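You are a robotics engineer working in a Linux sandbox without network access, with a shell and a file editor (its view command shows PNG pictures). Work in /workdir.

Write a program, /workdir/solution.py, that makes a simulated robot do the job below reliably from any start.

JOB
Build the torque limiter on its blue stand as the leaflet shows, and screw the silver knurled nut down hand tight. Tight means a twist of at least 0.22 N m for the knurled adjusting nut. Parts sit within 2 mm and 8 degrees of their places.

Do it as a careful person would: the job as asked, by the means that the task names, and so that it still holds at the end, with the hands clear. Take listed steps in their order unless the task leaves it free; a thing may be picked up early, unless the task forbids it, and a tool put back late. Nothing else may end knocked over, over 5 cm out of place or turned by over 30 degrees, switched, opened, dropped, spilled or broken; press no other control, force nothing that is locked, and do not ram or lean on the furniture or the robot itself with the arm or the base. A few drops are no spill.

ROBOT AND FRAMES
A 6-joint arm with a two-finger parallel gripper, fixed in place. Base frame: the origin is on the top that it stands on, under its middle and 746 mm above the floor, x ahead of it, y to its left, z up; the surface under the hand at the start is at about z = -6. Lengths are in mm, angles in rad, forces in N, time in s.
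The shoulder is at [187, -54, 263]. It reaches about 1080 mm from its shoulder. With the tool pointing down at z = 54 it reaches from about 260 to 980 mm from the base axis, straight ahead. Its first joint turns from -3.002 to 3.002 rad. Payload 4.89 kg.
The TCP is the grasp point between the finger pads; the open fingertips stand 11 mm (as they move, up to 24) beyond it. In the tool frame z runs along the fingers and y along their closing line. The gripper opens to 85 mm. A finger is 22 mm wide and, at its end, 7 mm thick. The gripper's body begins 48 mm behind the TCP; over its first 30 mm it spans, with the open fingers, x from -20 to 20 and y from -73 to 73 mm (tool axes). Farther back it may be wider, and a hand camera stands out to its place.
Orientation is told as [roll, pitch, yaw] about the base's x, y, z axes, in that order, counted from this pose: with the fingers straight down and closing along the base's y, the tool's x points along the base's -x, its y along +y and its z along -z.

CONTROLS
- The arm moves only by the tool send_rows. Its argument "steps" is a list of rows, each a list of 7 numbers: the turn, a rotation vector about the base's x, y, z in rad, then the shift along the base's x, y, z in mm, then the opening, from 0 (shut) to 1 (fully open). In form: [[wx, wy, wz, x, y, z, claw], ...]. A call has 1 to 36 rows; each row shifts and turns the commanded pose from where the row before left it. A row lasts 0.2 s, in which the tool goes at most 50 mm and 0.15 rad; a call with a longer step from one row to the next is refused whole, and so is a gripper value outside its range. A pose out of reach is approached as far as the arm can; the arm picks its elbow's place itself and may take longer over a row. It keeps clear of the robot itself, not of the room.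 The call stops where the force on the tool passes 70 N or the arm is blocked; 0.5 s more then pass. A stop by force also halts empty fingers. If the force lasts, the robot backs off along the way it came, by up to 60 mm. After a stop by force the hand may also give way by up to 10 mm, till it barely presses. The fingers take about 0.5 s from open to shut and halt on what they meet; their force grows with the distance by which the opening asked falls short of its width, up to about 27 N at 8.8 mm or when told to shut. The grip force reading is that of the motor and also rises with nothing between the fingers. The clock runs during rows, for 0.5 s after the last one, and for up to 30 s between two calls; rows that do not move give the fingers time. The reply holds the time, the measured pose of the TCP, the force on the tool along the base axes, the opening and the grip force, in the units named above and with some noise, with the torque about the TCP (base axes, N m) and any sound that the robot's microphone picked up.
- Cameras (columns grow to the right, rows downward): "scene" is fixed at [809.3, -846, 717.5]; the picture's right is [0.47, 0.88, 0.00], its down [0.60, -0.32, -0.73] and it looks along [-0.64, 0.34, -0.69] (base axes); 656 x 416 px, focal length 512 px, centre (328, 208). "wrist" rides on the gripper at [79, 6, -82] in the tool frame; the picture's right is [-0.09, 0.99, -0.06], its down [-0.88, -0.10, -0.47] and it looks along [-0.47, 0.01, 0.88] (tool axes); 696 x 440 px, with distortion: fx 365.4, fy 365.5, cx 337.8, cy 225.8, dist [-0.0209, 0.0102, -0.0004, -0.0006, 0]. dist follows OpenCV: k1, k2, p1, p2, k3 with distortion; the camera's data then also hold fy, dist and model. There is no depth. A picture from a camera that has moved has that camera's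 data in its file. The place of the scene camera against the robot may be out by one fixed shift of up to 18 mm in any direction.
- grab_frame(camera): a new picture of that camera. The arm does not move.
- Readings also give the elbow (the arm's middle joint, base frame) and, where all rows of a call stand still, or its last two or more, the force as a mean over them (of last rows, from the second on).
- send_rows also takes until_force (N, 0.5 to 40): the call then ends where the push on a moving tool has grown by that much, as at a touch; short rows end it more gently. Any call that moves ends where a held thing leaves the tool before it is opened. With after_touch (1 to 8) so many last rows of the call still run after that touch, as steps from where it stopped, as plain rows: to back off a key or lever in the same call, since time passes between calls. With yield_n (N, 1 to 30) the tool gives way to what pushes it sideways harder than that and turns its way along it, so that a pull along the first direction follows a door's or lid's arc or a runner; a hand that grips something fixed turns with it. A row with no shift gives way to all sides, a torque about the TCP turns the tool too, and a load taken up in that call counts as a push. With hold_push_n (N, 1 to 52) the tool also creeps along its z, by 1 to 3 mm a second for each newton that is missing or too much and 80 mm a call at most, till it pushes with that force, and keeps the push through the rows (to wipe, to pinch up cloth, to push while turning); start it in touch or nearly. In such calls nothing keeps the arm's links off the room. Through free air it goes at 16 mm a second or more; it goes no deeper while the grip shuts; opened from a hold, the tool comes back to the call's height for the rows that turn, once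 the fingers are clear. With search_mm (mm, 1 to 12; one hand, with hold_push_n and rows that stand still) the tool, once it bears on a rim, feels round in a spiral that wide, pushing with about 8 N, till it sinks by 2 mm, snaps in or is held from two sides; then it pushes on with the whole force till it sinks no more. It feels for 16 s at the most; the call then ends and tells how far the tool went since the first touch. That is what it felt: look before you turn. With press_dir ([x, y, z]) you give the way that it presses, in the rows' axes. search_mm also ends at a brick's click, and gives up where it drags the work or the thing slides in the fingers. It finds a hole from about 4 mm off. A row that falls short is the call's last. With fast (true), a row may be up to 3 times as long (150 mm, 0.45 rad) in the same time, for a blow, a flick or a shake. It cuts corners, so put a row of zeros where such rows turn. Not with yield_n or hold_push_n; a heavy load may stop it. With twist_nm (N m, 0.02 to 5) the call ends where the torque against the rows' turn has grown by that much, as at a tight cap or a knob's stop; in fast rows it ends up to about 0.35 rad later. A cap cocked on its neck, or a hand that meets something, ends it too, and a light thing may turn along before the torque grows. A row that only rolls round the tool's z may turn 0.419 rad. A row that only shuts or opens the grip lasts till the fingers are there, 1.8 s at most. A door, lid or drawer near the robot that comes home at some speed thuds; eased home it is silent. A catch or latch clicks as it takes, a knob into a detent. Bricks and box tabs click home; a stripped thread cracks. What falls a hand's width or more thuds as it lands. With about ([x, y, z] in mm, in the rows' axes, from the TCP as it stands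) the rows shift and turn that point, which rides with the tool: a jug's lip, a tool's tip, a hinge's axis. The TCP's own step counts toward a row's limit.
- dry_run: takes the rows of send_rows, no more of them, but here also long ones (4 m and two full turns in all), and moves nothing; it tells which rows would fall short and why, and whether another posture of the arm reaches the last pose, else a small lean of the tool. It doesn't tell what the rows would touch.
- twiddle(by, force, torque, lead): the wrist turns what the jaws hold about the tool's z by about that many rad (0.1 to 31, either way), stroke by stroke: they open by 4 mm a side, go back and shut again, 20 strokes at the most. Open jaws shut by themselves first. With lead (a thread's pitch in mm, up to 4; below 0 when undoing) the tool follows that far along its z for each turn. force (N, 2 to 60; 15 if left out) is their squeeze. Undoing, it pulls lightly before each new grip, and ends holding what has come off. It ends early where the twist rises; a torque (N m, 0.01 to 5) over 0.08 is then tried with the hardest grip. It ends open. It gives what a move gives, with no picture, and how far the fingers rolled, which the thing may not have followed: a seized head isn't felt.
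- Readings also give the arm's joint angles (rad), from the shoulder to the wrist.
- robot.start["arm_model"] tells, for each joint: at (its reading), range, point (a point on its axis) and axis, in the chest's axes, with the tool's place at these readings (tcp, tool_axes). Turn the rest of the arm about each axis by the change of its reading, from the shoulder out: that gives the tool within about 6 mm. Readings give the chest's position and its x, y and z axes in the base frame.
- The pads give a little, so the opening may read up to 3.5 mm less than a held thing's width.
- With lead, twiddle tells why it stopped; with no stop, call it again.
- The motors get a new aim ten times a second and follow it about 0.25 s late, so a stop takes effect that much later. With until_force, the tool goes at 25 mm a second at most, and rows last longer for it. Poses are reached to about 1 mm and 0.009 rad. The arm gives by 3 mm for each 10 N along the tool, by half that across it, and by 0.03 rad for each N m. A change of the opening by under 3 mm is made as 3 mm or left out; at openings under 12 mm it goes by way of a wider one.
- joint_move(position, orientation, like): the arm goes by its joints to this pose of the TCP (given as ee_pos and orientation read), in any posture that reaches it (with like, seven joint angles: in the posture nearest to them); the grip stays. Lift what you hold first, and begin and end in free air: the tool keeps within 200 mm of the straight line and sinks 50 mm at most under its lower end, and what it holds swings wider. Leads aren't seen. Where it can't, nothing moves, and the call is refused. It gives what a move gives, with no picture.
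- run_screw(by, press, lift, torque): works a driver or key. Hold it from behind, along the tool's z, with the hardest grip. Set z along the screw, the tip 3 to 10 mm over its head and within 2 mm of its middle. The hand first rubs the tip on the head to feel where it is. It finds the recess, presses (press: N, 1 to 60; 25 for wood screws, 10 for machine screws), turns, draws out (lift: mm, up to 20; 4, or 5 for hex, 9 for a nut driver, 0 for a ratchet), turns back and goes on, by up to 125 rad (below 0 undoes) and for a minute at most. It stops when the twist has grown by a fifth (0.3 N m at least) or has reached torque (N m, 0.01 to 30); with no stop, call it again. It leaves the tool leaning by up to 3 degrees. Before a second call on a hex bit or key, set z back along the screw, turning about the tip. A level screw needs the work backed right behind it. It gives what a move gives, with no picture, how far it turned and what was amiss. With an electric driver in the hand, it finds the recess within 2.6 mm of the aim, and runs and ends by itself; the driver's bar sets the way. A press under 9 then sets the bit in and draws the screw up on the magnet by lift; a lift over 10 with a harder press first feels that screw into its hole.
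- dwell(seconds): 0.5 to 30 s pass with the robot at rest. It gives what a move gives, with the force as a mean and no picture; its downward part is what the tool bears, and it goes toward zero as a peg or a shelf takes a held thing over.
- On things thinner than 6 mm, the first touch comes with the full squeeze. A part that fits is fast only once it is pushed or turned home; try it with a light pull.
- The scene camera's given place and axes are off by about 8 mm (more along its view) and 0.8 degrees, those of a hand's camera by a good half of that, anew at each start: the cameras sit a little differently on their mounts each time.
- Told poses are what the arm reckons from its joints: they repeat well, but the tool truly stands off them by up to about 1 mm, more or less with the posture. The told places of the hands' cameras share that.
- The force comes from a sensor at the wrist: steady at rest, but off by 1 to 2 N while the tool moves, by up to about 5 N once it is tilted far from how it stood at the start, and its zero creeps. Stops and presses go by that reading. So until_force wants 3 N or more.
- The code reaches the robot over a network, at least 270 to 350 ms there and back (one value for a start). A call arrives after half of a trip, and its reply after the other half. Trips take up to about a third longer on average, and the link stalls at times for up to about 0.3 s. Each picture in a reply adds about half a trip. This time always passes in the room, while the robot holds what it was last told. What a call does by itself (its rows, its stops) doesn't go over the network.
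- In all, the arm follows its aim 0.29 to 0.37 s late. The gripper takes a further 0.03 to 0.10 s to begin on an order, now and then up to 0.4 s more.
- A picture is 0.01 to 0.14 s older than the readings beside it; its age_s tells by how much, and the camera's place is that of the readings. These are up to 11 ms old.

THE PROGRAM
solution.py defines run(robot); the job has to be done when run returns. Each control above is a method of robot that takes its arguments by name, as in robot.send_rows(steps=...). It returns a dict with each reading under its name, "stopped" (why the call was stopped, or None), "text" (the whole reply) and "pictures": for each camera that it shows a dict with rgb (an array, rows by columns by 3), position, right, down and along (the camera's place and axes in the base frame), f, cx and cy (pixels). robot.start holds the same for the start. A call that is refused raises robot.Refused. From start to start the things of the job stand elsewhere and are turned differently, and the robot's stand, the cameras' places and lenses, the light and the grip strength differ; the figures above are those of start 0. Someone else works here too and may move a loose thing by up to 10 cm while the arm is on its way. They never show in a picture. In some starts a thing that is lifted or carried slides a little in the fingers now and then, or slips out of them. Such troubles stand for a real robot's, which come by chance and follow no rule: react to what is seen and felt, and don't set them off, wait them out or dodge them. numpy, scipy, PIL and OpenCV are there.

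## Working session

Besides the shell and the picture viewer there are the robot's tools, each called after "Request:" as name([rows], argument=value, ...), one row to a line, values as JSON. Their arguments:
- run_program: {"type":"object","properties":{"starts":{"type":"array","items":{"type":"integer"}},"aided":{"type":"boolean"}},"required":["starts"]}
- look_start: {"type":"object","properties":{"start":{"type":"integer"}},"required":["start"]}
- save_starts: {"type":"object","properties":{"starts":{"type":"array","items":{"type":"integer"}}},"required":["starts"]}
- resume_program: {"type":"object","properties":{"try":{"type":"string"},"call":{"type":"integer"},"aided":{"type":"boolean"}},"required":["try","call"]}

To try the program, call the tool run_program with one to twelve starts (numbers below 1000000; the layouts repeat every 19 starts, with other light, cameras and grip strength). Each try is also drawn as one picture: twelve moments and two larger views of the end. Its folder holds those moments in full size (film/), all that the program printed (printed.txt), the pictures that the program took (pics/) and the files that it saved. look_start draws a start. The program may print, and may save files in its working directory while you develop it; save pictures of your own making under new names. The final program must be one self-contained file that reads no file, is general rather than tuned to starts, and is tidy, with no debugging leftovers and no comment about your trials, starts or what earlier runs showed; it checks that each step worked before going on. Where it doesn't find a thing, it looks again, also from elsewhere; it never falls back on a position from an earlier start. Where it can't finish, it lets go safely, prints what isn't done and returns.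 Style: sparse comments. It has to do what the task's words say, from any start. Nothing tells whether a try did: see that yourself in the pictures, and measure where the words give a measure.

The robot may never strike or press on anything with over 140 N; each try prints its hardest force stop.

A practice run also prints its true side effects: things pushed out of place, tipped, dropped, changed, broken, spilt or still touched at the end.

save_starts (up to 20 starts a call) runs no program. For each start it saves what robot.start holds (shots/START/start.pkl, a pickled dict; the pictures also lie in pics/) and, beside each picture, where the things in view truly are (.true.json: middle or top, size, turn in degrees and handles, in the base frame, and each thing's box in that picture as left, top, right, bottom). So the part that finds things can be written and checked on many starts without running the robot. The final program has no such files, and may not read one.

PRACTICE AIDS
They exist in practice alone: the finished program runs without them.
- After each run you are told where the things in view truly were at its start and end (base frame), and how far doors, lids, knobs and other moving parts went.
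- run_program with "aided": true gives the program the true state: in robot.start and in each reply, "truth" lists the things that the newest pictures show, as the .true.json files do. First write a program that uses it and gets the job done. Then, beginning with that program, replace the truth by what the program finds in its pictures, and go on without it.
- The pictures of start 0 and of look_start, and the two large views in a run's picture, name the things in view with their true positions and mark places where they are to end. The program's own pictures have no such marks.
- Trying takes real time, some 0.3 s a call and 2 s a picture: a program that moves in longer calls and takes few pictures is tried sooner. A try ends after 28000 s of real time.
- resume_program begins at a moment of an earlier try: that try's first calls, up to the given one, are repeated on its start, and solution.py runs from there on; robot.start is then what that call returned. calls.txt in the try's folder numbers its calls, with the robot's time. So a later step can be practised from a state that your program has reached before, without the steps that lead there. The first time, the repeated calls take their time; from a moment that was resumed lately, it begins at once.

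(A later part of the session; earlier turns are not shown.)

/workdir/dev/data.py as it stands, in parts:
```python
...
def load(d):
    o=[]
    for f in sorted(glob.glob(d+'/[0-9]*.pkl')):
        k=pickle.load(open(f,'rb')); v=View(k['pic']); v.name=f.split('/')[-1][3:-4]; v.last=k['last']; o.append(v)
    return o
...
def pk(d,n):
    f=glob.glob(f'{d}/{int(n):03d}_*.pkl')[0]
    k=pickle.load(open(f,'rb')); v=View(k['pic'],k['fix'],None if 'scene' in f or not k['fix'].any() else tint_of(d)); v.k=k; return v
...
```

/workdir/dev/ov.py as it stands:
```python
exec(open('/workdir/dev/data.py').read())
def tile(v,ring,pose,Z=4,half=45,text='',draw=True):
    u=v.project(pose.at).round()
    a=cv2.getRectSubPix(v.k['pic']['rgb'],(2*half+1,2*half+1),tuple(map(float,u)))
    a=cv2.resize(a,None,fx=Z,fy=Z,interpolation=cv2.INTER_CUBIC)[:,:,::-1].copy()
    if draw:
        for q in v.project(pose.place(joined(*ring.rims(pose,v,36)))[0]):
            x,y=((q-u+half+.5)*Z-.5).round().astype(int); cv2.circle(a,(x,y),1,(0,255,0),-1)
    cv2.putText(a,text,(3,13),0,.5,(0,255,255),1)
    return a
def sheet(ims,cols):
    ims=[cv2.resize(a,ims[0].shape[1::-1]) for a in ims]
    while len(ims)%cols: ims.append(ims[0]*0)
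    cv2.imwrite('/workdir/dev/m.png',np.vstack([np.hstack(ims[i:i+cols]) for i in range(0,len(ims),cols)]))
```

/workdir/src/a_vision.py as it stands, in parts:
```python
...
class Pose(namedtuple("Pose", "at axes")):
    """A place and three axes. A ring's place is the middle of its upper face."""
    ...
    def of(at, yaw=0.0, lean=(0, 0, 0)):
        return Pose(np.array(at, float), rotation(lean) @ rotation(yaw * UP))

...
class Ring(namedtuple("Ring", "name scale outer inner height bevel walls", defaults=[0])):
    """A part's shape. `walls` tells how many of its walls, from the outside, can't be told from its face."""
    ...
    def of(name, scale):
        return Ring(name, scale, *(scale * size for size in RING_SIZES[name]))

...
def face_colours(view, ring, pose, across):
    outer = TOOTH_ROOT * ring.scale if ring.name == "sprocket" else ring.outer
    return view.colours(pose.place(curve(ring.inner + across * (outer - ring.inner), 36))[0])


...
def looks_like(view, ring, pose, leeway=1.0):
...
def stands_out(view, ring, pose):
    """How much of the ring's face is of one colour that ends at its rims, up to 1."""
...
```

```bash
cd /workdir && python3 dev/sum.py 012 | cut -c1-560; head -48 runs/012_start132/log.txt | grep -v 'send.*o 85' | cut -c1-190; grep '< calibrate' runs/012_start132/log.txt | sed 's/.*= //'
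```

```text
114 L0 cal1.01,0.97 | lin i 93 h94(0.1 0.1 0.0 p-1) L0.7 E-0.3 | bus i 86 h92(-0.4 0.1 0.4 p0) L0.5 E-0.7 | spr i 91 h74(-0.4 0.2 0.3 p-0) L0.1 E-0.1 | lin i 91 h91(-0.3 0.1 -0.1 p-1) L2.9 E-0.2 | pla i 89 h77(0.5 0.1 -0.3 p-1) L-2.1 E-0.0 | nut i 99 h87(0.4 0.1 -0.6 p-1) L4.5 tw tw tw! E-0.2 702s
117 L3 cal1.06,0.96 | lin i 90 h94(0.4 -0.6 1.0 p-0) L2.7 E-0.0 | bus i 97 h92(-0.2 -0.6 1.6 p0) L1.5 E-0.5 | spr i 73 h66(0.4 -0.6 0.5 p1) L-2.0 E-0.2 | lin i 90 h93(0.8 -0.6 0.5 p-0) L2.3 E0.0 | pla i 90 h86(0.7 -0.6 0.3 p-1) L-0.1 E0.1 | nut i 97 h75(0.2 -0.7 0.3 p-0) L6.0 tw tw tw! E-0.2 650s
120 L6 cal1.03,1.00 | lin i 98 h94(0.1 -0.4 0.3 p-0) L0.5 E-0.3 | bus i 96 h93(0.0 -0.4 0.8 p1) L0.8 E-1.1 | spr i 87 h74(0.1 -0.4 -0.2 p0) L-1.5 E-0.3 | lin i 92 h92(-0.8 -0.4 0.6 p-0) L2.6 E-0.3 | pla i 92 h89(-0.1 -0.4 -0.2 p-1) L-1.4 E-0.3 | nut i 100 h74(0.2 -0.4 0.3 p0) L5.5 tw tw tw! E-0.5 620s
121 L7 cal0.96,0.97 | lin i 89 h92(-0.4 0.3 0.1 p-0) L1.5 E-0.6 | bus i 86 h83(-1.2 0.3 0.6 p0) L0.8 E-1.0 | spr i 83 h86(-0.4 0.4 0.3 p-0) L1.1 E-0.3 | lin i 94 h93(-0.2 0.3 -0.1 p-0) L2.2 E-0.4 | pla i 90 h85(-0.2 0.3 -0.5 p-0) L3.1 E-0.3 | nut i 96 !!close_on:"it isn't between the fingers") i 98 h91(0.3 0.4 -0.6 p-0) L6.3 tw tw tw tw! E-0.3 896s
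122 L8 cal1.02,0.98 | lin i 89 h94(0.7 -0.1 -0.2 p-1) L1.3 E-0.3 | bus i 97 !!check_stand:'row 11: the held thing left the tool E-3.9 i 99 h95(-0.3 -0.1 1.5 p0) L0.8 E-0.6 | spr i 91 h79(0.7 -0.1 0.0 p0) L-0.4 E-0.1 | lin i 93 h96(1.2 -0.0 -0.2 p-1) L0.6 E-0.1 | pla i 88 h85(0.5 -0.1 0.1 p-1) L1.2 E-0.3 | nut i 100 h77(0.0 -0.1 -1.7 p0) L5.2 tw tw tw! E-0.6 709s
123 L9 cal0.98,0.46 !!measure_stand:"the pictures of the stand don't agree") SPOT cal1.00,0.98 | lin i 92 h96(0.9 -0.8 -0.1 p-1) L0.7 E-0.2 | bus i 95 h95(-0.1 -0.9 1.0 p1) L0.8 E-0.6 | spr i 83 h69(1.1 -0.8 -0.6 p0) L-0.9 E-0.3 | lin i 91 h97(0.8 -0.8 -0.4 p-1) L1.1 E-0.3 | pla i 91 h89(0.4 -0.8 -0.1 p-1) L0.3 E-0.4 | nut i 99 h82(0.3 -0.8 0.0 p-0) L4.4 tw tw tw! E-0.4 689s
124 L10 cal0.93,0.95 | lin i 94 S[0.65, 0.2, 0.0, -0.0] h94(-0.2 0.2 0.8 p-1) L1.8 E-0.2 | bus i i i 73 T13 S[0.7, 0.2, -0.1, -0.1] h92(-3.4 0.2 7.4 p-7) L8.7 E-1.2 | spr i 82 h77(-0.6 0.4 1.2 p-0) L0.7 E-0.3 | lin i 94 S[0.68, 0.1, -0.1, -0.2] h97(1.3 0.2 0.7 p-1) L3.1 E-0.3 | pla i 84 S[0.66, 0.1, 0.1, 0.0] h78(-0.1 0.1 0.6 p0) L1.5 E-0.3 | nut i 99 S[0.69, 0.1, 0.0, -0.1] h83(-0.3 0.2 0.5 p-0) L5.5 tw tw tw! E-0.4 937s
125 L11 cal0.99,0.99 | lin i 95 h88(-0.6 0.3 0.4 p-1) L0.6 E-0.0 | bus i 71 h90(-0.9 0.4 0.7 p-0) L0.5 E-0.8 | spr i 89 h81(-0.3 0.5 0.9 p-0) L0.4 E-0.3 | lin i 94 h88(-0.4 0.4 0.4 p-1) L2.5 E0.0 | pla i 90 h85(-0.1 0.3 0.4 p-1) L0.6 E-0.0 | nut i 100 h87(0.4 0.4 0.2 p-0) L5.3 tw tw tw! E-0.1 704s
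128 L14 cal1.05,0.98 | lin i 91 h96(-0.1 -0.5 0.6 p-0) L2.1 E-0.3 | bus i 95 h91(-0.2 -0.5 0.6 p0) L0.8 E-0.8 | spr i 88 h75(0.0 -0.5 0.4 p1) L0.1 E-0.3 | lin i 93 h96(0.5 -0.5 0.6 p-0) L2.5 E-0.4 | pla i 90 h89(0.2 -0.5 0.1 p-1) L1.1 E-0.3 | nut i 100 T15 h0(0.6 -0.5 -0.9 p-8) PUT_DOWN !!carry:'it sat badly in the fingers and was laid  i 97 h78(-0.1 -0.5 -5.0 p0) L6.7 tw tw tw! E-0.4 734s
130 L16 cal1.06,0.99 | lin i 91 h94(1.7 0.0 1.5 p0) L3.2 E-0.1 | bus i 94 h94(-0.5 -0.1 1.8 p0) L1.5 E-0.6 | spr i 86 h68(0.2 0.0 0.7 p1) L-1.6 E-0.2 | lin i 94 h95(-0.1 -0.0 1.4 p-0) L4.1 E-0.3 | pla i 91 h88(0.4 0.0 0.2 p-1) L1.4 E-0.4 | nut i 100 T25 !!pick:'row 5: the held thing left the tool i 100 T29 h0(0.3 -0.4 0.2 p-13) PUT_DOWN !!carry:'it sat badly in the fingers and was laid  i 99 h81(0.1 0.0 0.6 p-1) L6.6 tw tw tw! E-0.5 757s
131 L17 cal0.93,0.99 | lin i 95 h95(-0.7 0.4 0.3 p-0) L1.7 E-0.1 | bus i 92 THUD !!check_stand:'row 7: the held thing left the tool i 98 h94(-0.3 0.5 0.5 p-0) L0.4 E-0.9 | spr i 86 h67(-0.1 0.4 0.2 p1) L0.1 E-0.3 | lin i 87 h94(-0.2 0.4 0.4 p-0) L3.8 E-0.1 | pla i 91 h92(-0.2 0.3 0.3 p-1) L0.8 E-0.4 | nut i 100 h74(0.5 0.3 -0.4 p-0) L4.9 tw tw tw! E-0.2 747s
132 L18 cal1.01,0.98 !!measure_stand:"the shaft wasn't felt where it was seen") SPOT cal1.02,0.96 !!measure_stand:"the shaft wasn't felt where it was seen") SPOT cal1.01,0.96 | lin i 92 !!close_on:"something is in the fingers' way") i 90 !!close_on:"something is in the fingers' way") i 89 !!close_on:"something is in the fingers' way") i 88 !!close_on:"something is in the fingers' way") i 93 !!close_on:"something is in the fingers' way") i 90 !!close_on:"something is in the fingers' way") i 91 !!close_on:"something is in the fingers' way") i 90 !!close_on
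> prepare  #2
> measure_stand  #2
> spot_stand  #2
< stand_candidates V2 -5.00 = [[0.88, P([ 60. 876.  -5.] y20.0 l[0. 0.])], [0.47, P([ -56. -824.   -5.] y90.0 l[0. 0.])], [0.44, P([-120.  820.   -5.] y15.0 l[0. 0.])]]
< stand_candidates V3 -5.00 = [[0.86, P([ 64. 888.  -5.] y20.0 l[0. 0.])]]
< spot_stand = [V3, P([ 64.2 882.7  -5. ] y18.2 l[0. 0.])]
< calibrate [V3, V4, V5, V6, V7] [P([ 60.7 875.    6.8] y18.2 l[0. 0.]), P([ 61.1 875.1   6.5] y18.3 l[0. 0.]), P([ 61.2 874.8   6.6] y18.4 l[0. 0.]), P([ 61.3 874.7   6.1] y18.3 l[0. 0.]), 
     . 15 send [  95.3  242.9 -274.7] t 17.2 [-24.0, 643.1, 386.0] [0.012, -0.014, 1.005] F [0.1, -0.4, -0.1] [0.06, 0.01, -0.01] o 5.2  
     . 16 send [  0.    0.  -32.3] u5 t 25.5 [-23.8, 643.5, 354.0] [0.012, -0.012, 1.005] F [0.2, 0.2, 0.7] [-0.04, 0.02, -0.01] o 5.2  
     . 17 send [  0.    0.  -32.3] u5 t 33.7 [-23.7, 643.6, 321.4] [0.012, -0.014, 1.005] F [0.2, 0.2, 0.3] [-0.03, 0.02, -0.01] o 5.2  
     . 18 send [  0.    0.  -32.3] u5 t 41.9 [-23.6, 643.4, 289.0] [0.012, -0.012, 1.005] F [0.4, 0.8, 0.7] [-0.11, 0.06, -0.02] o 5.2  
     . 19 send [  0.    0.  -32.3] u5 t 50.3 [-23.4, 644.8, 257.5] [0.009, -0.005, 1.005] F [0.3, -0.1, 0.3] [0.0, 0.05, -0.02] o 5.2  
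     . 20 send [  0.    0.  -32.3] u5 t 51.9 [-24.5, 644.8, 256.8] [0.009, -0.005, 1.005] F [0.5, -0.4, 0.4] [0.06, 0.05, -0.02] o 5.2  
     . 21 send [  0.    0.  -32.3] u5 t 55.5 [-24.2, 646.9, 246.9] [0.005, 0.003, 1.005] F [0.8, 0.0, 1.2] [0.01, 0.14, 0.01] o 5.2  
     . 22 send [  0.    0.  -32.3] u5 t 62.0 [-24.6, 651.2, 226.8] [-0.011, 0.017, 1.005] F [0.4, 0.3, -0.2] [-0.05, 0.05, 0.0] o 5.2  
     . 23 send [  0.    0.  -32.3] u5 t 70.4 [-25.3, 656.4, 199.2] [-0.021, 0.042, 1.006] F [-0.2, 0.3, 0.6] [-0.03, -0.04, -0.01] o 5.2  
     . 24 send [  0.    0.  -32.3] u5 t 76.0 [-25.5, 659.3, 182.2] [-0.031, 0.047, 1.005] F [0.3, 0.1, 0.7] [0.0, 0.04, -0.01] o 5.2  
     . 25 send [ 0.   0.  -8.1] u5 t 79.0 [-26.4, 660.4, 174.4] [-0.035, 0.056, 1.005] F [0.1, 0.3, 1.0] [-0.03, 0.01, -0.03] o 5.2  
     . 26 send [ 94.6 220.3 -45.7] t 80.4 [-5.7, 703.1, 164.2] [-0.016, 0.046, 1.122] F [1.0, 0.2, 0.2] [-0.02, 0.14, -0.02] o 5.2  
! measure_stand Setback("the shaft wasn't felt where it was seen")
> measure_stand  #26
> spot_stand  #26
< stand_candidates V8 -5.00 = [[0.88, P([ 60. 876.  -5.] y20.0 l[0. 0.])], [0.52, P([ -60. -824.   -5.] y85.0 l[0. 0.])], [0.49, P([-372. -160.   -5.] y75.0 l[0. 0.])]]
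< stand_candidates V9 -5.00 = [[0.73, P([ 68. 888.  -5.] y20.0 l[0. 0.])]]
< spot_stand = [V9, P([ 66.2 884.4  -5. ] y18.2 l[0. 0.])]
< calibrate [V9, V10, V11, V12, V13] [P([ 63.8 878.5   1.4] y18.2 l[0. 0.]), P([ 63.6 877.8   2.1] y18.2 l[0. 0.]), P([ 63.9 878.6   1.2] y18.2 l[0. 0.]), P([ 63.7 878.4   1.7] y18.3 l[0. 0.
     . 39 send [ 66.2 176.  -60.5] t 95.3 [0.5, 707.7, 181.0] [0.0, 0.018, 1.157] F [-0.2, 0.3, 0.2] [-0.03, -0.03, -0.02] o 4.0  
     . 40 send [  0.    0.  -32.1] u5 t 103.5 [0.4, 707.5, 148.8] [0.0, 0.018, 1.157] F [0.4, 0.6, 1.3] [-0.09, 0.05, -0.01] o 4.0  
     . 41 send [  0.    0.  -32.1] u5 t 111.6 [0.7, 707.2, 115.9] [0.0, 0.018, 1.157] F [0.2, 0.0, 0.4] [0.01, 0.0, 0.0] o 4.0  
     . 42 send [  0.    0.  -29.5] u5 t 119.5 [0.2, 709.7, 86.8] [-0.002, 0.026, 1.157] F [-0.1, 0.0, 0.8] [0.01, -0.03, 0.0] o 4.0  
     . 43 send [ 64.7 174.2  42. ] t 120.7 [5.5, 720.7, 90.1] [0.0, 0.016, 1.194] F [0.4, 0.0, -0.2] [0.0, 0.02, -0.01] o 4.0  
! measure_stand Setback("the shaft wasn't felt where it was seen")
> measure_stand  #43
> spot_stand  #43
< stand_candidates V14 -5.00 = [[0.88, P([ 60. 876.  -5.] y20.0 l[0. 0.])], [0.51, P([ -60. -828.   -5.] y80.0 l[0. 0.])], [0.44, P([-124.  820.   -5.] y15.0 l[0. 0.])]]
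     . 45 send [  0.    0.  219.9] t 123.9 [6.0, 719.2, 121.2] [0.0, 0.009, 1.194] F [0.2, -0.2, -0.1] [0.02, 0.01, -0.02] o 84.8  
[[-0.78  0.97  0.46 -0.   -0.01  0.  ], P([ 68.2 880.7  -1.3] y18.4 l[0. 0.]), 1.01, 0.98]
[[ 0.13 -0.01 -0.01 -0.   -0.   -0.  ], P([ 65.2 881.9  -1. ] y18.3 l[0. 0.]), 1.02, 0.96]
[[-1.87 -0.88 -0.37 -0.   -0.   -0.  ], P([ 67.7 879.1  -1.7] y18.4 l[0. 0.]), 1.01, 0.96]
```

```bash
cd /workdir && grep '^     \.' runs/012_start132/log.txt | head -7 | cut -c1-170; python3 - <<'E'
import pickle,numpy as np
np.set_printoptions(precision=2,suppress=True,linewidth=200)
for s in range(19):
    k=pickle.load(open(f'shots/{s}/start.pkl','rb'))
    if s==0: print(k.keys()); print(k['arm_model'])
    print(s,k['ee_pos'],k['orientation'],k['joint angles'] if 'joint angles' in k else '')
E
```

```text
     . 4 send [236.6 465.6   0. ] t 5.0 [-41.0, 612.2, 431.7] [-0.002, -0.004, 0.913] F [-0.3, -0.4, 0.4] [0.07, -0.03, -0.02] o 85.2  
     . 5 send [  99.1  236.1 -121.7] t 6.3 [-39.2, 614.7, 429.9] [0.0, -0.005, 0.922] F [0.2, 0.1, 0.3] [-0.01, 0.02, -0.02] o 85.2  
     . 7 send [ 103.3  248.  -219.9] t 8.8 [-35.2, 621.1, 421.5] [0.009, -0.003, 0.943] F [0.2, -0.4, 0.5] [0.05, 0.01, -0.01] o 85.2  
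     . 9 send [  66.2  250.4 -298.5] t 10.5 [-33.3, 626.2, 412.6] [0.009, -0.005, 1.007] F [0.1, -0.5, 0.3] [0.08, 0.0, 0.0] o 85.2  
     . 11 send [  97.6  271.5 -289.6] t 12.5 [-30.1, 632.2, 403.9] [0.01, -0.012, 1.023] F [0.4, -0.2, -0.2] [0.04, 0.05, -0.01] o 85.2  
     . 13 send [ 127.3  239.  -280.9] t 14.4 [-27.1, 637.8, 395.4] [0.012, -0.012, 0.988] F [0.5, -0.3, 0.6] [0.04, 0.09, -0.02] o 85.2  
     . 15 send [  95.3  242.9 -274.7] t 17.2 [-24.0, 643.1, 386.0] [0.012, -0.014, 1.005] F [0.1, -0.4, -0.1] [0.06, 0.01, -0.01] o 5.2  
dict_keys(['stopped', 'text', 't', 'ee_pos', 'orientation', 'ft_force', 'wrist_torque', 'opening', 'grasp_force', 'joint angles', 'elbow', 'chest position', 'chest axes', 'pictures', 'arm_model'])
{'at': [-1.9724, -0.00541, 0.0, 1.93313, 1.92667, 1.57027, -1.97187], 'range': [[-2.96706, 2.96706], [-1.65806, 1.95477], [0.0, 0.0], [0.03491, 2.86234], [-1.15192, 4.76475], [-2.96706, 2.96706], [-3.05433, 3.05433]], 'point': [[60.0, 0.0, 0.0], [187.0, -53.9, 0.0], [187.0, -53.9, 0.0], [67.3, -0.6, 425.0], [-76.2, -338.7, 288.0], [40.7, -388.4, 288.0], [1.7, -480.3, 187.9]], 'axis': [[0.0, 0.0, 1.0], [0.9204, -0.3909, 0.0], [0.0, 0.0, 0.0], [0.9204, -0.3909, 0.0], [-0.9204, 0.3909, 0.0], [0.3909, 0.9204, 0.0011], [0.0009, 0.0008, -1.0]], 'slides': [False, False, False, False, False, False, False], 'tcp': [1.8, -480.2, 45.9], 'tool_axes': [[-1.0, 0.0006, -0.0009], [0.0006, 1.0, 0.0008], [0.0009, 0.0008, -1.0]]}
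0 [2.0, -480.3, 308.9] [0.0, 0.0, 0.0] [-1.972, -0.005, 0.0, 1.934, 1.927, 1.571, -1.972]
1 [414.0, -133.3, 263.4] [0.0, 0.0, 0.0] [-0.723, -0.236, 0.0, 2.257, 2.021, 1.571, -0.723]
2 [292.5, -375.0, 299.6] [-0.002, 0.0, 0.0] [-1.325, -0.105, 0.0, 2.053, 1.948, 1.571, -1.325]
3 [231.3, 565.8, 271.4] [0.0, 0.0, -0.002] [1.049, 0.279, 0.0, 1.707, 1.984, 1.571, 1.051]
4 [195.7, -385.7, 361.6] [0.0, 0.0, 0.0] [-1.566, -0.236, 0.0, 1.991, 1.758, 1.571, -1.566]
5 [417.0, -425.0, 295.6] [0.0, 0.0, 0.002] [-1.117, 0.175, 0.0, 1.772, 1.948, 1.571, -1.119]
6 [401.1, -341.5, 294.8] [0.0, 0.0, 0.002] [-1.068, 0.005, 0.0, 1.962, 1.967, 1.571, -1.068]
7 [31.8, 582.2, 337.8] [0.0, 0.0, 0.0] [1.388, 0.208, 0.0, 1.618, 1.827, 1.571, 1.388]
8 [412.1, -214.6, 358.1] [-0.002, 0.002, 0.0] [-0.876, -0.223, 0.0, 1.993, 1.77, 1.574, -0.876]
9 [343.4, 417.9, 247.3] [0.0, 0.0, 0.002] [0.707, 0.112, 0.0, 1.983, 2.094, 1.571, 0.705]
10 [402.1, -359.2, 313.9] [0.0, 0.0, 0.002] [-1.082, 0.021, 0.0, 1.894, 1.915, 1.571, -1.084]
11 [403.2, -312.1, 277.6] [0.0, 0.001, 0.0] [-1.031, -0.023, 0.0, 2.037, 2.012, 1.571, -1.03]
12 [333.1, -317.2, 321.8] [0.0, 0.002, 0.0] [-1.185, -0.183, 0.0, 2.058, 1.874, 1.573, -1.185]
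13 [485.9, -303.4, 284.4] [0.0, 0.0, 0.0] [-0.878, 0.112, 0.0, 1.876, 1.986, 1.571, -0.878]
14 [419.6, -178.6, 340.2] [-0.002, 0.0, 0.002] [-0.801, -0.243, 0.0, 2.054, 1.812, 1.573, -0.801]
15 [-319.3, 538.7, 332.3] [0.002, -0.002, 0.003] [1.979, 0.391, 0.0, 1.391, 1.782, 1.573, 1.976]
16 [481.2, -289.9, 305.6] [0.0, 0.0, 0.0] [-0.869, 0.065, 0.0, 1.871, 1.934, 1.571, -0.869]
17 [531.4, -242.1, 255.1] [0.0, 0.0, 0.0] [-0.73, 0.161, 0.0, 1.902, 2.063, 1.571, -0.73]
18 [155.8, 628.0, 246.9] [0.0, 0.001, 0.0] [1.208, 0.401, 0.0, 1.606, 2.005, 1.569, 1.206]
```

View /workdir/runs/012_start132/film.png

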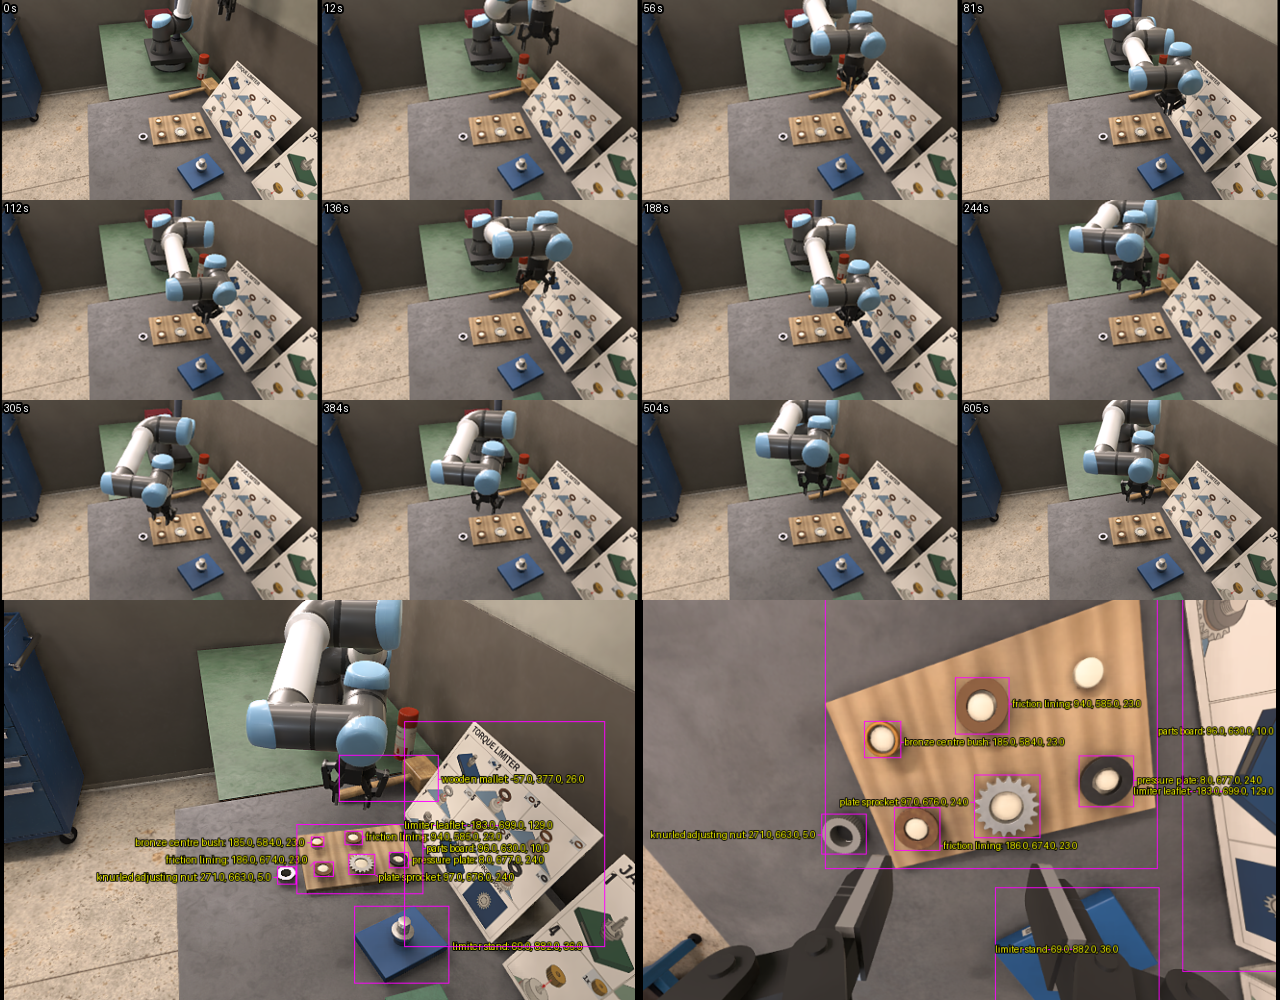

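```bash
cd /workdir && python3 - <<'E'
import pickle,numpy as np,glob
for d in sorted(glob.glob('runs/01[12]_*')):
    k=pickle.load(open(d+'/000_.pkl','rb'))['last']; print(d[5:],k['ee_pos'],k['orientation'][2],k['joint angles'])
for f in sorted(glob.glob('runs/012_start132/0*.pkl'))[3:30:3]:
    k=pickle.load(open(f,'rb'))['last']; print(f[18:],k['ee_pos'],k['joint angles'],k['stopped'])
print(pickle.load(open('runs/012_start132/003_spot_stand.pkl','rb'))['last']['text'])
import os
for s in sorted(map(int,os.listdir('shots'))):
    if s>18:
        k=pickle.load(open(f'shots/{s}/start.pkl','rb'));print(s,k['ee_pos'],k['joint angles'])
E
```

```text
011_start100 [611.7, -138.7, 344.8] 0.002 [-0.485, 0.171, 0.0, 1.644, 1.815, 1.571, -0.487]
011_start107 [465.2, 221.4, 247.7] 0.0 [0.206, 0.009, 0.0, 2.093, 2.101, 1.571, 0.206]
011_start108 [414.6, -344.2, 278.1] 0.0 [-1.045, 0.049, 0.0, 1.962, 2.012, 1.571, -1.045]
011_start110 [384.3, 490.9, 329.9] 0.002 [0.756, 0.225, 0.0, 1.618, 1.843, 1.571, 0.754]
011_start111 [378.5, -306.8, 304.5] 0.0 [-1.075, -0.105, 0.0, 2.037, 1.93, 1.571, -1.073]
011_start96 [312.0, -544.4, 348.4] 0.0 [-1.363, 0.243, 0.0, 1.548, 1.791, 1.571, -1.363]
011_start97 [571.8, 23.1, 262.5] 0.002 [-0.22, 0.112, 0.0, 1.939, 2.049, 1.571, -0.222]
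011_start99 [538.4, -131.6, 266.3] -0.002 [-0.541, 0.068, 0.0, 1.976, 2.042, 1.571, -0.541]
012_start114 [613.2, 36.8, 352.3] 0.002 [-0.178, 0.134, 0.0, 1.669, 1.799, 1.571, -0.178]
012_start117 [-32.9, 594.7, 284.5] -0.002 [1.501, 0.291, 0.0, 1.655, 1.946, 1.571, 1.503]
012_start120 [277.5, -381.4, 313.2] 0.0 [-1.363, -0.122, 0.0, 2.03, 1.908, 1.571, -1.363]
012_start121 [290.2, 533.6, 255.5] 0.0 [0.93, 0.274, 0.0, 1.759, 2.033, 1.571, 0.93]
012_start122 [327.1, -343.1, 265.8] 0.0 [-1.222, -0.082, 0.0, 2.128, 2.046, 1.571, -1.222]
012_start123 [-163.2, 571.7, 284.3] 0.002 [1.723, 0.318, 0.0, 1.62, 1.937, 1.569, 1.721]
012_start124 [304.4, -392.4, 301.5] 0.002 [-1.309, -0.052, 0.0, 1.998, 1.946, 1.571, -1.309]
012_start125 [254.4, -443.0, 254.1] 0.0 [-1.438, 0.054, 0.0, 2.026, 2.08, 1.571, -1.438]
012_start128 [574.3, 80.0, 287.1] 0.0 [-0.106, 0.103, 0.0, 1.878, 1.981, 1.571, -0.105]
012_start130 [444.3, -384.8, 265.8] -0.002 [-1.035, 0.178, 0.0, 1.85, 2.03, 1.571, -1.033]
012_start131 [494.4, -216.9, 246.5] 0.0 [-0.744, 0.068, 0.0, 2.035, 2.101, 1.571, -0.742]
012_start132 [-178.4, 344.2, 432.8] -0.002 [1.85, 0.248, 0.0, 1.323, 4.712, -1.571, -1.29]
003_spot_stand.pkl [-39.2, 614.7, 429.9] [1.515, 1.035, 0.0, 0.024, 4.204, -1.573, -2.548] None
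006_measure_stand.pkl [-30.1, 632.2, 403.9] [1.499, 1.045, 0.0, 0.073, 4.274, -1.567, -2.665] None
009_spot_stand.pkl [-4.9, 702.0, 184.7] [1.471, 1.363, 0.0, 0.021, 4.489, -1.571, -2.801] None
012_measure_stand.pkl [-2.3, 705.5, 182.5] [1.466, 1.365, 0.0, 0.021, 4.501, -1.564, -2.85] None
015_spot_stand.pkl [7.1, 719.6, 123.1] [1.456, 1.433, 0.0, 0.026, 4.595, -1.567, -2.887] None
018_measure_stand.pkl [-18.5, 689.8, 260.2] [1.489, 1.26, 0.0, 0.03, 4.43, -1.566, -2.96] None
021_measure_stand.pkl [-14.9, 693.8, 254.0] [1.484, 1.271, 0.0, 0.021, 4.44, -1.566, -2.978] None
024_inspectlining.pkl [26.4, 688.6, 254.9] [1.429, 1.192, 0.0, 0.183, 4.506, -1.585, -3.06] None
027_findlining.pkl [158.3, 669.6, 264.6] [1.229, 1.093, 0.0, 0.358, 4.581, -1.58, -3.06] None
t: 6.3
ee_pos: [-39.2, 614.7, 429.9]
orientation: [0.0, -0.005, 0.922]
ft_force: [0.2, 0.1, 0.3]
wrist_torque: [-0.01, 0.02, -0.02]
opening: 85.2
grasp_force: 0.0
joint angles: [1.515, 1.035, 0.0, 0.024, 4.204, -1.573, -2.548]
elbow: [73.0, 365.2, 480.1]
out of reach, approached as far as the arm can: row 1 (row 1: joint 3 at its end (1 is at the shoulder); short by 28.0 mm and 0.07 rad)
joints allow a turn about the tool's z of: [5.585, -0.349]
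chest position: [-0.0, -0.1, 263.0]
chest axes: [[1.0, 0.0, 0.0], [0.0, 1.0, 0.0], [0.0, 0.0, 1.0]]
19 [40.7, -593.7, 309.5] [-1.831, 0.253, 0.0, 1.637, 1.89, 1.571, -1.829]
20 [627.0, -44.9, 301.1] [-0.318, 0.201, 0.0, 1.724, 1.927, 1.571, -0.318]
21 [348.0, -349.1, 355.0] [-1.182, -0.117, 0.0, 1.915, 1.799, 1.571, -1.183]
22 [196.7, 571.5, 316.8] [1.107, 0.232, 0.0, 1.644, 1.876, 1.571, 1.107]
23 [570.0, -52.8, 369.3] [-0.368, 0.024, 0.0, 1.742, 1.768, 1.571, -0.367]
24 [625.7, -15.6, 342.8] [-0.267, 0.166, 0.0, 1.655, 1.82, 1.569, -0.265]
25 [507.2, -150.4, 272.5] [-0.613, 0.002, 0.0, 2.028, 2.03, 1.571, -0.611]
26 [-205.0, 479.1, 310.9] [1.829, 0.145, 0.0, 1.766, 1.911, 1.571, 1.829]
27 [323.7, -346.5, 266.5] [-1.234, -0.082, 0.0, 2.124, 2.042, 1.571, -1.234]
28 [-47.2, 565.1, 249.7] [1.524, 0.265, 0.0, 1.785, 2.053, 1.571, 1.524]
29 [633.3, 39.8, 247.6] [-0.166, 0.267, 0.0, 1.791, 2.058, 1.571, -0.166]
30 [383.5, -334.9, 285.0] [-1.094, -0.028, 0.0, 2.021, 1.995, 1.571, -1.096]
31 [386.4, -508.6, 263.5] [-1.223, 0.316, 0.0, 1.679, 1.995, 1.571, -1.225]
32 [483.6, -350.2, 271.9] [-0.937, 0.185, 0.0, 1.824, 2.009, 1.571, -0.937]
33 [441.9, -411.5, 347.4] [-1.063, 0.152, 0.0, 1.66, 1.812, 1.571, -1.063]
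34 [209.7, 498.9, 264.4] [1.019, 0.127, 0.0, 1.915, 2.044, 1.571, 1.019]
35 [349.8, -391.2, 346.2] [-1.211, -0.026, 0.0, 1.855, 1.829, 1.571, -1.215]
36 [491.6, -225.6, 331.7] [-0.759, -0.016, 0.0, 1.883, 1.868, 1.573, -0.759]
37 [232.4, 604.1, 338.2] [1.079, 0.314, 0.0, 1.48, 1.794, 1.571, 1.079]
38 [331.9, -325.6, 266.9] [-1.196, -0.113, 0.0, 2.15, 2.04, 1.573, -1.197]
```

Request:
save_starts(starts=[1918,1937,1956,1975,1994,2013,2032,2051,1903,1922,1941,1960,1909,1928,1947,1966,1907,1926,1915,1934])

```text
shots/1918: start.pkl, pics/000_scene.true.json, pics/000_wrist.true.json
shots/1937: start.pkl, pics/000_scene.true.json, pics/000_wrist.true.json
shots/1956: start.pkl, pics/000_scene.true.json, pics/000_wrist.true.json
shots/1975: start.pkl, pics/000_scene.true.json, pics/000_wrist.true.json
shots/1994: start.pkl, pics/000_scene.true.json, pics/000_wrist.true.json
shots/2013: start.pkl, pics/000_scene.true.json, pics/000_wrist.true.json
shots/2032: start.pkl, pics/000_scene.true.json, pics/000_wrist.true.json
shots/2051: start.pkl, pics/000_scene.true.json, pics/000_wrist.true.json
shots/1903: start.pkl, pics/000_scene.true.json, pics/000_wrist.true.json
shots/1922: start.pkl, pics/000_scene.true.json, pics/000_wrist.true.json
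shots/1941: start.pkl, pics/000_scene.true.json, pics/000_wrist.true.json
shots/1960: start.pkl, pics/000_scene.true.json, pics/000_wrist.true.json
shots/1909: start.pkl, pics/000_scene.true.json, pics/000_wrist.true.json
shots/1928: start.pkl, pics/000_scene.true.json, pics/000_wrist.true.json
shots/1947: start.pkl, pics/000_scene.true.json, pics/000_wrist.true.json
shots/1966: start.pkl, pics/000_scene.true.json, pics/000_wrist.true.json
shots/1907: start.pkl, pics/000_scene.true.json, pics/000_wrist.true.json
shots/1926: start.pkl, pics/000_scene.true.json, pics/000_wrist.true.json
shots/1915: start.pkl, pics/000_scene.true.json, pics/000_wrist.true.json
shots/1934: start.pkl, pics/000_scene.true.json, pics/000_wrist.true.json
```

```bash
cd /workdir && cat > dev/post.py <<'E'
import pickle,os,sys
for s in sorted(map(int,os.listdir('shots'))):
    if s>=int(sys.argv[1]):
        k=pickle.load(open(f'shots/{s}/start.pkl','rb')); q=k['joint angles']
        if abs(q[5]-1.571)>.02 or abs(q[0]-q[6])>.02 or not 240<k['ee_pos'][2]<372: print('\n',s,s%19,k['ee_pos'],k['orientation'],q)
        else: print(s,end=' ')
E
python3 dev/post.py 1000
```

```text
1903 1907 1909 1915 1918 1922 1926 1928 1934 
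 1937 18 [-166.1, 350.2, 222.7] [0.0, 0.0, -0.002] [1.817, -0.066, 0.0, 2.241, 2.175, 1.571, 1.817]
1941 1947 1956 1960 1966 1975 1994 2013 2032 2051 
```

Request:
save_starts(starts=[3000,3001,3002,3003,3004,3005,3006,3007,3008,3009,3010,3011,3012,3013,3014,3015,3016,3017,3018,3020])

```text
shots/3000: start.pkl, pics/000_scene.true.json, pics/000_wrist.true.json
shots/3001: start.pkl, pics/000_scene.true.json, pics/000_wrist.true.json
shots/3002: start.pkl, pics/000_scene.true.json, pics/000_wrist.true.json
shots/3003: start.pkl, pics/000_scene.true.json, pics/000_wrist.true.json
shots/3004: start.pkl, pics/000_scene.true.json, pics/000_wrist.true.json
shots/3005: start.pkl, pics/000_scene.true.json, pics/000_wrist.true.json
shots/3006: start.pkl, pics/000_scene.true.json, pics/000_wrist.true.json
shots/3007: start.pkl, pics/000_scene.true.json, pics/000_wrist.true.json
shots/3008: start.pkl, pics/000_scene.true.json, pics/000_wrist.true.json
shots/3009: start.pkl, pics/000_scene.true.json, pics/000_wrist.true.json
shots/3010: start.pkl, pics/000_scene.true.json, pics/000_wrist.true.json
shots/3011: start.pkl, pics/000_scene.true.json, pics/000_wrist.true.json
shots/3012: start.pkl, pics/000_scene.true.json, pics/000_wrist.true.json
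shots/3013: start.pkl, pics/000_scene.true.json, pics/000_wrist.true.json
shots/3014: start.pkl, pics/000_scene.true.json, pics/000_wrist.true.json
shots/3015: start.pkl, pics/000_scene.true.json, pics/000_wrist.true.json
shots/3016: start.pkl, pics/000_scene.true.json, pics/000_wrist.true.json
shots/3017: start.pkl, pics/000_scene.true.json, pics/000_wrist.true.json
shots/3018: start.pkl, pics/000_scene.true.json, pics/000_wrist.true.json
shots/3020: start.pkl, pics/000_scene.true.json, pics/000_wrist.true.json
```

Request:
save_starts(starts=[3039,3058,3077,3096,3115,3134,3153,3172,3191,3210,3229,3248,3030,3049,3068,3087,3024,3043,3062,3081])

```text
shots/3039: start.pkl, pics/000_scene.true.json, pics/000_wrist.true.json
shots/3058: start.pkl, pics/000_scene.true.json, pics/000_wrist.true.json
shots/3077: start.pkl, pics/000_scene.true.json, pics/000_wrist.true.json
shots/3096: start.pkl, pics/000_scene.true.json, pics/000_wrist.true.json
shots/3115: start.pkl, pics/000_scene.true.json, pics/000_wrist.true.json
shots/3134: start.pkl, pics/000_scene.true.json, pics/000_wrist.true.json
shots/3153: start.pkl, pics/000_scene.true.json, pics/000_wrist.true.json
shots/3172: start.pkl, pics/000_scene.true.json, pics/000_wrist.true.json
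shots/3191: start.pkl, pics/000_scene.true.json, pics/000_wrist.true.json
shots/3210: start.pkl, pics/000_scene.true.json, pics/000_wrist.true.json
shots/3229: start.pkl, pics/000_scene.true.json, pics/000_wrist.true.json
shots/3248: start.pkl, pics/000_scene.true.json, pics/000_wrist.true.json
shots/3030: start.pkl, pics/000_scene.true.json, pics/000_wrist.true.json
shots/3049: start.pkl, pics/000_scene.true.json, pics/000_wrist.true.json
shots/3068: start.pkl, pics/000_scene.true.json, pics/000_wrist.true.json
shots/3087: start.pkl, pics/000_scene.true.json, pics/000_wrist.true.json
shots/3024: start.pkl, pics/000_scene.true.json, pics/000_wrist.true.json
shots/3043: start.pkl, pics/000_scene.true.json, pics/000_wrist.true.json
shots/3062: start.pkl, pics/000_scene.true.json, pics/000_wrist.true.json
shots/3081: start.pkl, pics/000_scene.true.json, pics/000_wrist.true.json
```

```bash
cd /workdir && python3 dev/post.py 3000; echo; cat dev/t9.py
```

```text
3000 
 3001 18 [-60.5, 470.2, 432.8] [0.0, 0.0, -0.002] [1.543, -0.059, 0.0, 1.662, 1.602, 1.571, 1.545]
3002 3003 3004 3005 3006 3007 3008 3009 3010 3011 3012 3013 3014 3015 3016 3017 3018 3020 3024 3030 3039 3043 3049 3058 3062 3068 3077 3081 3087 3096 3115 3134 3153 3172 
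 3191 18 [-164.0, 444.5, 222.9] [-0.002, 0.0, 0.0] [1.765, 0.129, 0.0, 2.035, 2.162, 1.571, 1.765]
3210 3229 3248 
exec(open('dev/data.py').read())
print([[int(100*q) for q,p in stand_candidates(View(pickle.load(open(f'shots/{s}/start.pkl','rb'))['pictures']['scene']),-4)][:2] for s in range(39)])
```

```bash
cd /workdir && grep -B12 -A1 '! close_on' runs/012_start121/log.txt | grep -v ' u20' | cut -c1-160; grep '< find =\| twid ' runs/012_start121/log.txt | tail -6 | cut -c1-200; echo; grep 'fit_lying_ring.*bush\|inspect  bush' runs/012_start124/log.txt | cut -c1-130;  grep 'fit_flat_ring .V1[45].*bush' runs/012_start124/log.txt | cut -c1-130 | grep -v '= .0.[0-2]'; grep 'fit_lying_ring.*bush\|inspect  bush' runs/012_start125/log.txt | cut -c1-130
```

```text
< fit_flat_ring [V40, V41] nut = [0.96, P([241.8 817.   13.1] y0.1 l[0. 0.])]
< fit_lying_ring [V40, V41] nut = [0.96, P([241.8 817.   13.1] y0.1 l[0. 0.])]
< inspect = [P([241.8 817.   13.1] y0.1 l[0. 0.]), [V40, V41], [449.32 816.29  -2.28]]
< find = [P([241.8 817.   13.1] y0.1 l[0. 0.]), [V40, V41], [449.32 816.29  -2.28]]
> plan_grasp  nut [P([241.8 817.   13.1] y0.1 l[0. 0.]), [V40, V41], [449.32 816.29  -2.28]] #211
< plan_grasp = P([241.8 817.   23.5] y77.5 l[0. 0.])
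     . 212 send [-30.8 -24.    0. ] t 481.9 [242.0, 817.3, 128.6] [-0.002, -0.003, 1.351] F [0.4, 0.5, 0.5] [-0.06, 0.07, 0.0] o 50.4  
     . 213 send [ -0.1  -0.1 -25.2] t 483.4 [241.7, 816.8, 103.6] [0.0, 0.0, 1.351] F [0.4, 0.4, 0.7] [-0.04, 0.07, -0.01] o 50.4  
> close_on  nut P([241.8 817.   23.5] y77.5 l[0. 0.]) #213
     . 214 send [  0.    0.1 -58. ] u8 t 486.8 [242.0, 816.9, 46.2] [0.0, 0.0, 1.351] F [0.3, -0.2, 0.6] [0.02, 0.06, 0.0] o 50.4  
     . 215 send [  0.    0.  -22.7] u5 t 490.2 [241.9, 817.3, 23.3] [0.0, 0.0, 1.351] F [0.2, -0.4, 0.7] [0.05, 0.04, 0.0] o 50.4  
     . 216 send [0. 0. 0.] t 492.0 [241.9, 817.3, 23.2] [0.0, 0.0, 1.351] F [0.3, -0.3, 0.8] [0.04, 0.05, 0.0] o 26.4  
! close_on Setback("it isn't between the fingers")
! pick Setback("it isn't between the fingers")
< find = [P([241.8 817.   13.1] y0.1 l[0. 0.]), [V40, V41], [449.32 816.29  -2.28]]
< find = [P([291.8 867.5  13.1] y-4.4 l[0. 0.]), [V44, V45], [451.6  823.27  -2.28]]
     . 256 twid  b9 f20 t0.35 l1.44 t 590.2 [225.4, 461.6, 96.2] [0.003, -0.003, -1.492] F [0.5, 0.2, 0.4] [-0.04, 0.07, 0.0] o 60.4  9.006
     . 262 twid  b9 f20 t0.35 l1.44 t 632.5 [225.5, 460.7, 94.2] [-0.005, 0.0, -1.487] F [0.5, 0.2, 0.5] [-0.03, 0.08, 0.0] o 60.8  9.006
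     . 267 twid  b9 f20 t0.35 l1.44 t 673.6 [225.0, 461.7, 91.6] [0.005, 0.002, -1.492] F [0.8, 0.0, 0.0] [-0.01, 0.11, 0.0] o 60.4  9.006
     . 273 twid  b9 f20 t0.35 l1.44 t 730.2 [225.1, 460.8, 90.4] [0.0, -0.002, 0.772] F [0.1, 0.3, 0.3] [-0.03, 0.03, 0.0] o 60.8 the twist at the wrist rose to the tor 3.002

> inspect  bush P([629.2 -34.4  25.4] y0.2 l[0. 0.]) False [V16, V17] #68
< fit_lying_ring [V18, V19] bush = [0.37, P([635.  -36.3  17.5] y11.5 l[ -9.1 -40.8])]
> inspect  bush P([644.9 -31.7  14.2] y0.0 l[0. 0.]) False [V20, V21] #80
< fit_lying_ring [V22, V23] bush = [0.39, P([638.4 -34.2  25.4] y0.0 l[0. 0.])]
> inspect  bush P([701.2  14.5  25.4] y-2.7 l[0. 0.]) False [V24, V25] #92
< fit_lying_ring [V26, V27] bush = [0.73, P([703.2  14.1  18.6] y0.4 l[-2.3 12.5])]
< fit_flat_ring [V14, V15] bush = [0.34, P([633.9 -36.3  14.2] y4.5 l[0. 0.])]
< fit_flat_ring [V15, V14] bush = [0.37, P([636.  -34.2   3. ] y6.8 l[0. 0.])]
> inspect  bush P([ 812.  -129.2   13.3] y-2.4 l[0. 0.]) False [V14, V15] #54
< fit_lying_ring [V16, V17] bush = [0.71, P([ 808.1 -130.6   25.2] y-0.7 l[0. 0.])]
```

```bash
cd /workdir && cat > dev/t13.py <<'E'
exec(open('/workdir/dev/ov.py').read())
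T=[]
for d,ns,at in (('012_start124',(14,24,26,27),[701,14,25.4]),('012_start125',(14,15,16,17),[808.1,-130.6,25.2]),('011_start107',(20,38,40,41),[767.2,-21.3,22])):
    for n in ns:
        v=pk('runs/'+d,n); r=Ring.of('bush',v.k['scale']); far=v.at[2]>250
        T.append(tile(v,r,Pose.of(at),Z=5 if far else 3,half=27 if far else 45,text=f'{d[-3:]} {n} so{stands_out(v,r,Pose.of(at)):.2f} {looks_like(v,r,Pose.of(at))}',draw=False))
        print(d,n,np.median(face_colours(v,r,Pose.of(at),.55),0))
sheet(T,4)
E
python3 dev/t13.py
```

```text
012_start124 14 [1.4  1.34 1.12]
012_start124 24 [1.39 1.31 0.99]
012_start124 26 [1.4  1.13 0.76]
012_start124 27 [1.4  1.21 0.83]
012_start125 14 [1.52 1.38 1.1 ]
012_start125 15 [1.43 1.25 0.97]
012_start125 16 [1.59 1.18 0.83]
012_start125 17 [1.6  1.42 1.08]
011_start107 20 [1.67 1.48 1.2 ]
011_start107 38 [1.67 1.5  1.22]
011_start107 40 [1.6  1.2  0.84]
011_start107 41 [1.22 0.88 0.59]
```

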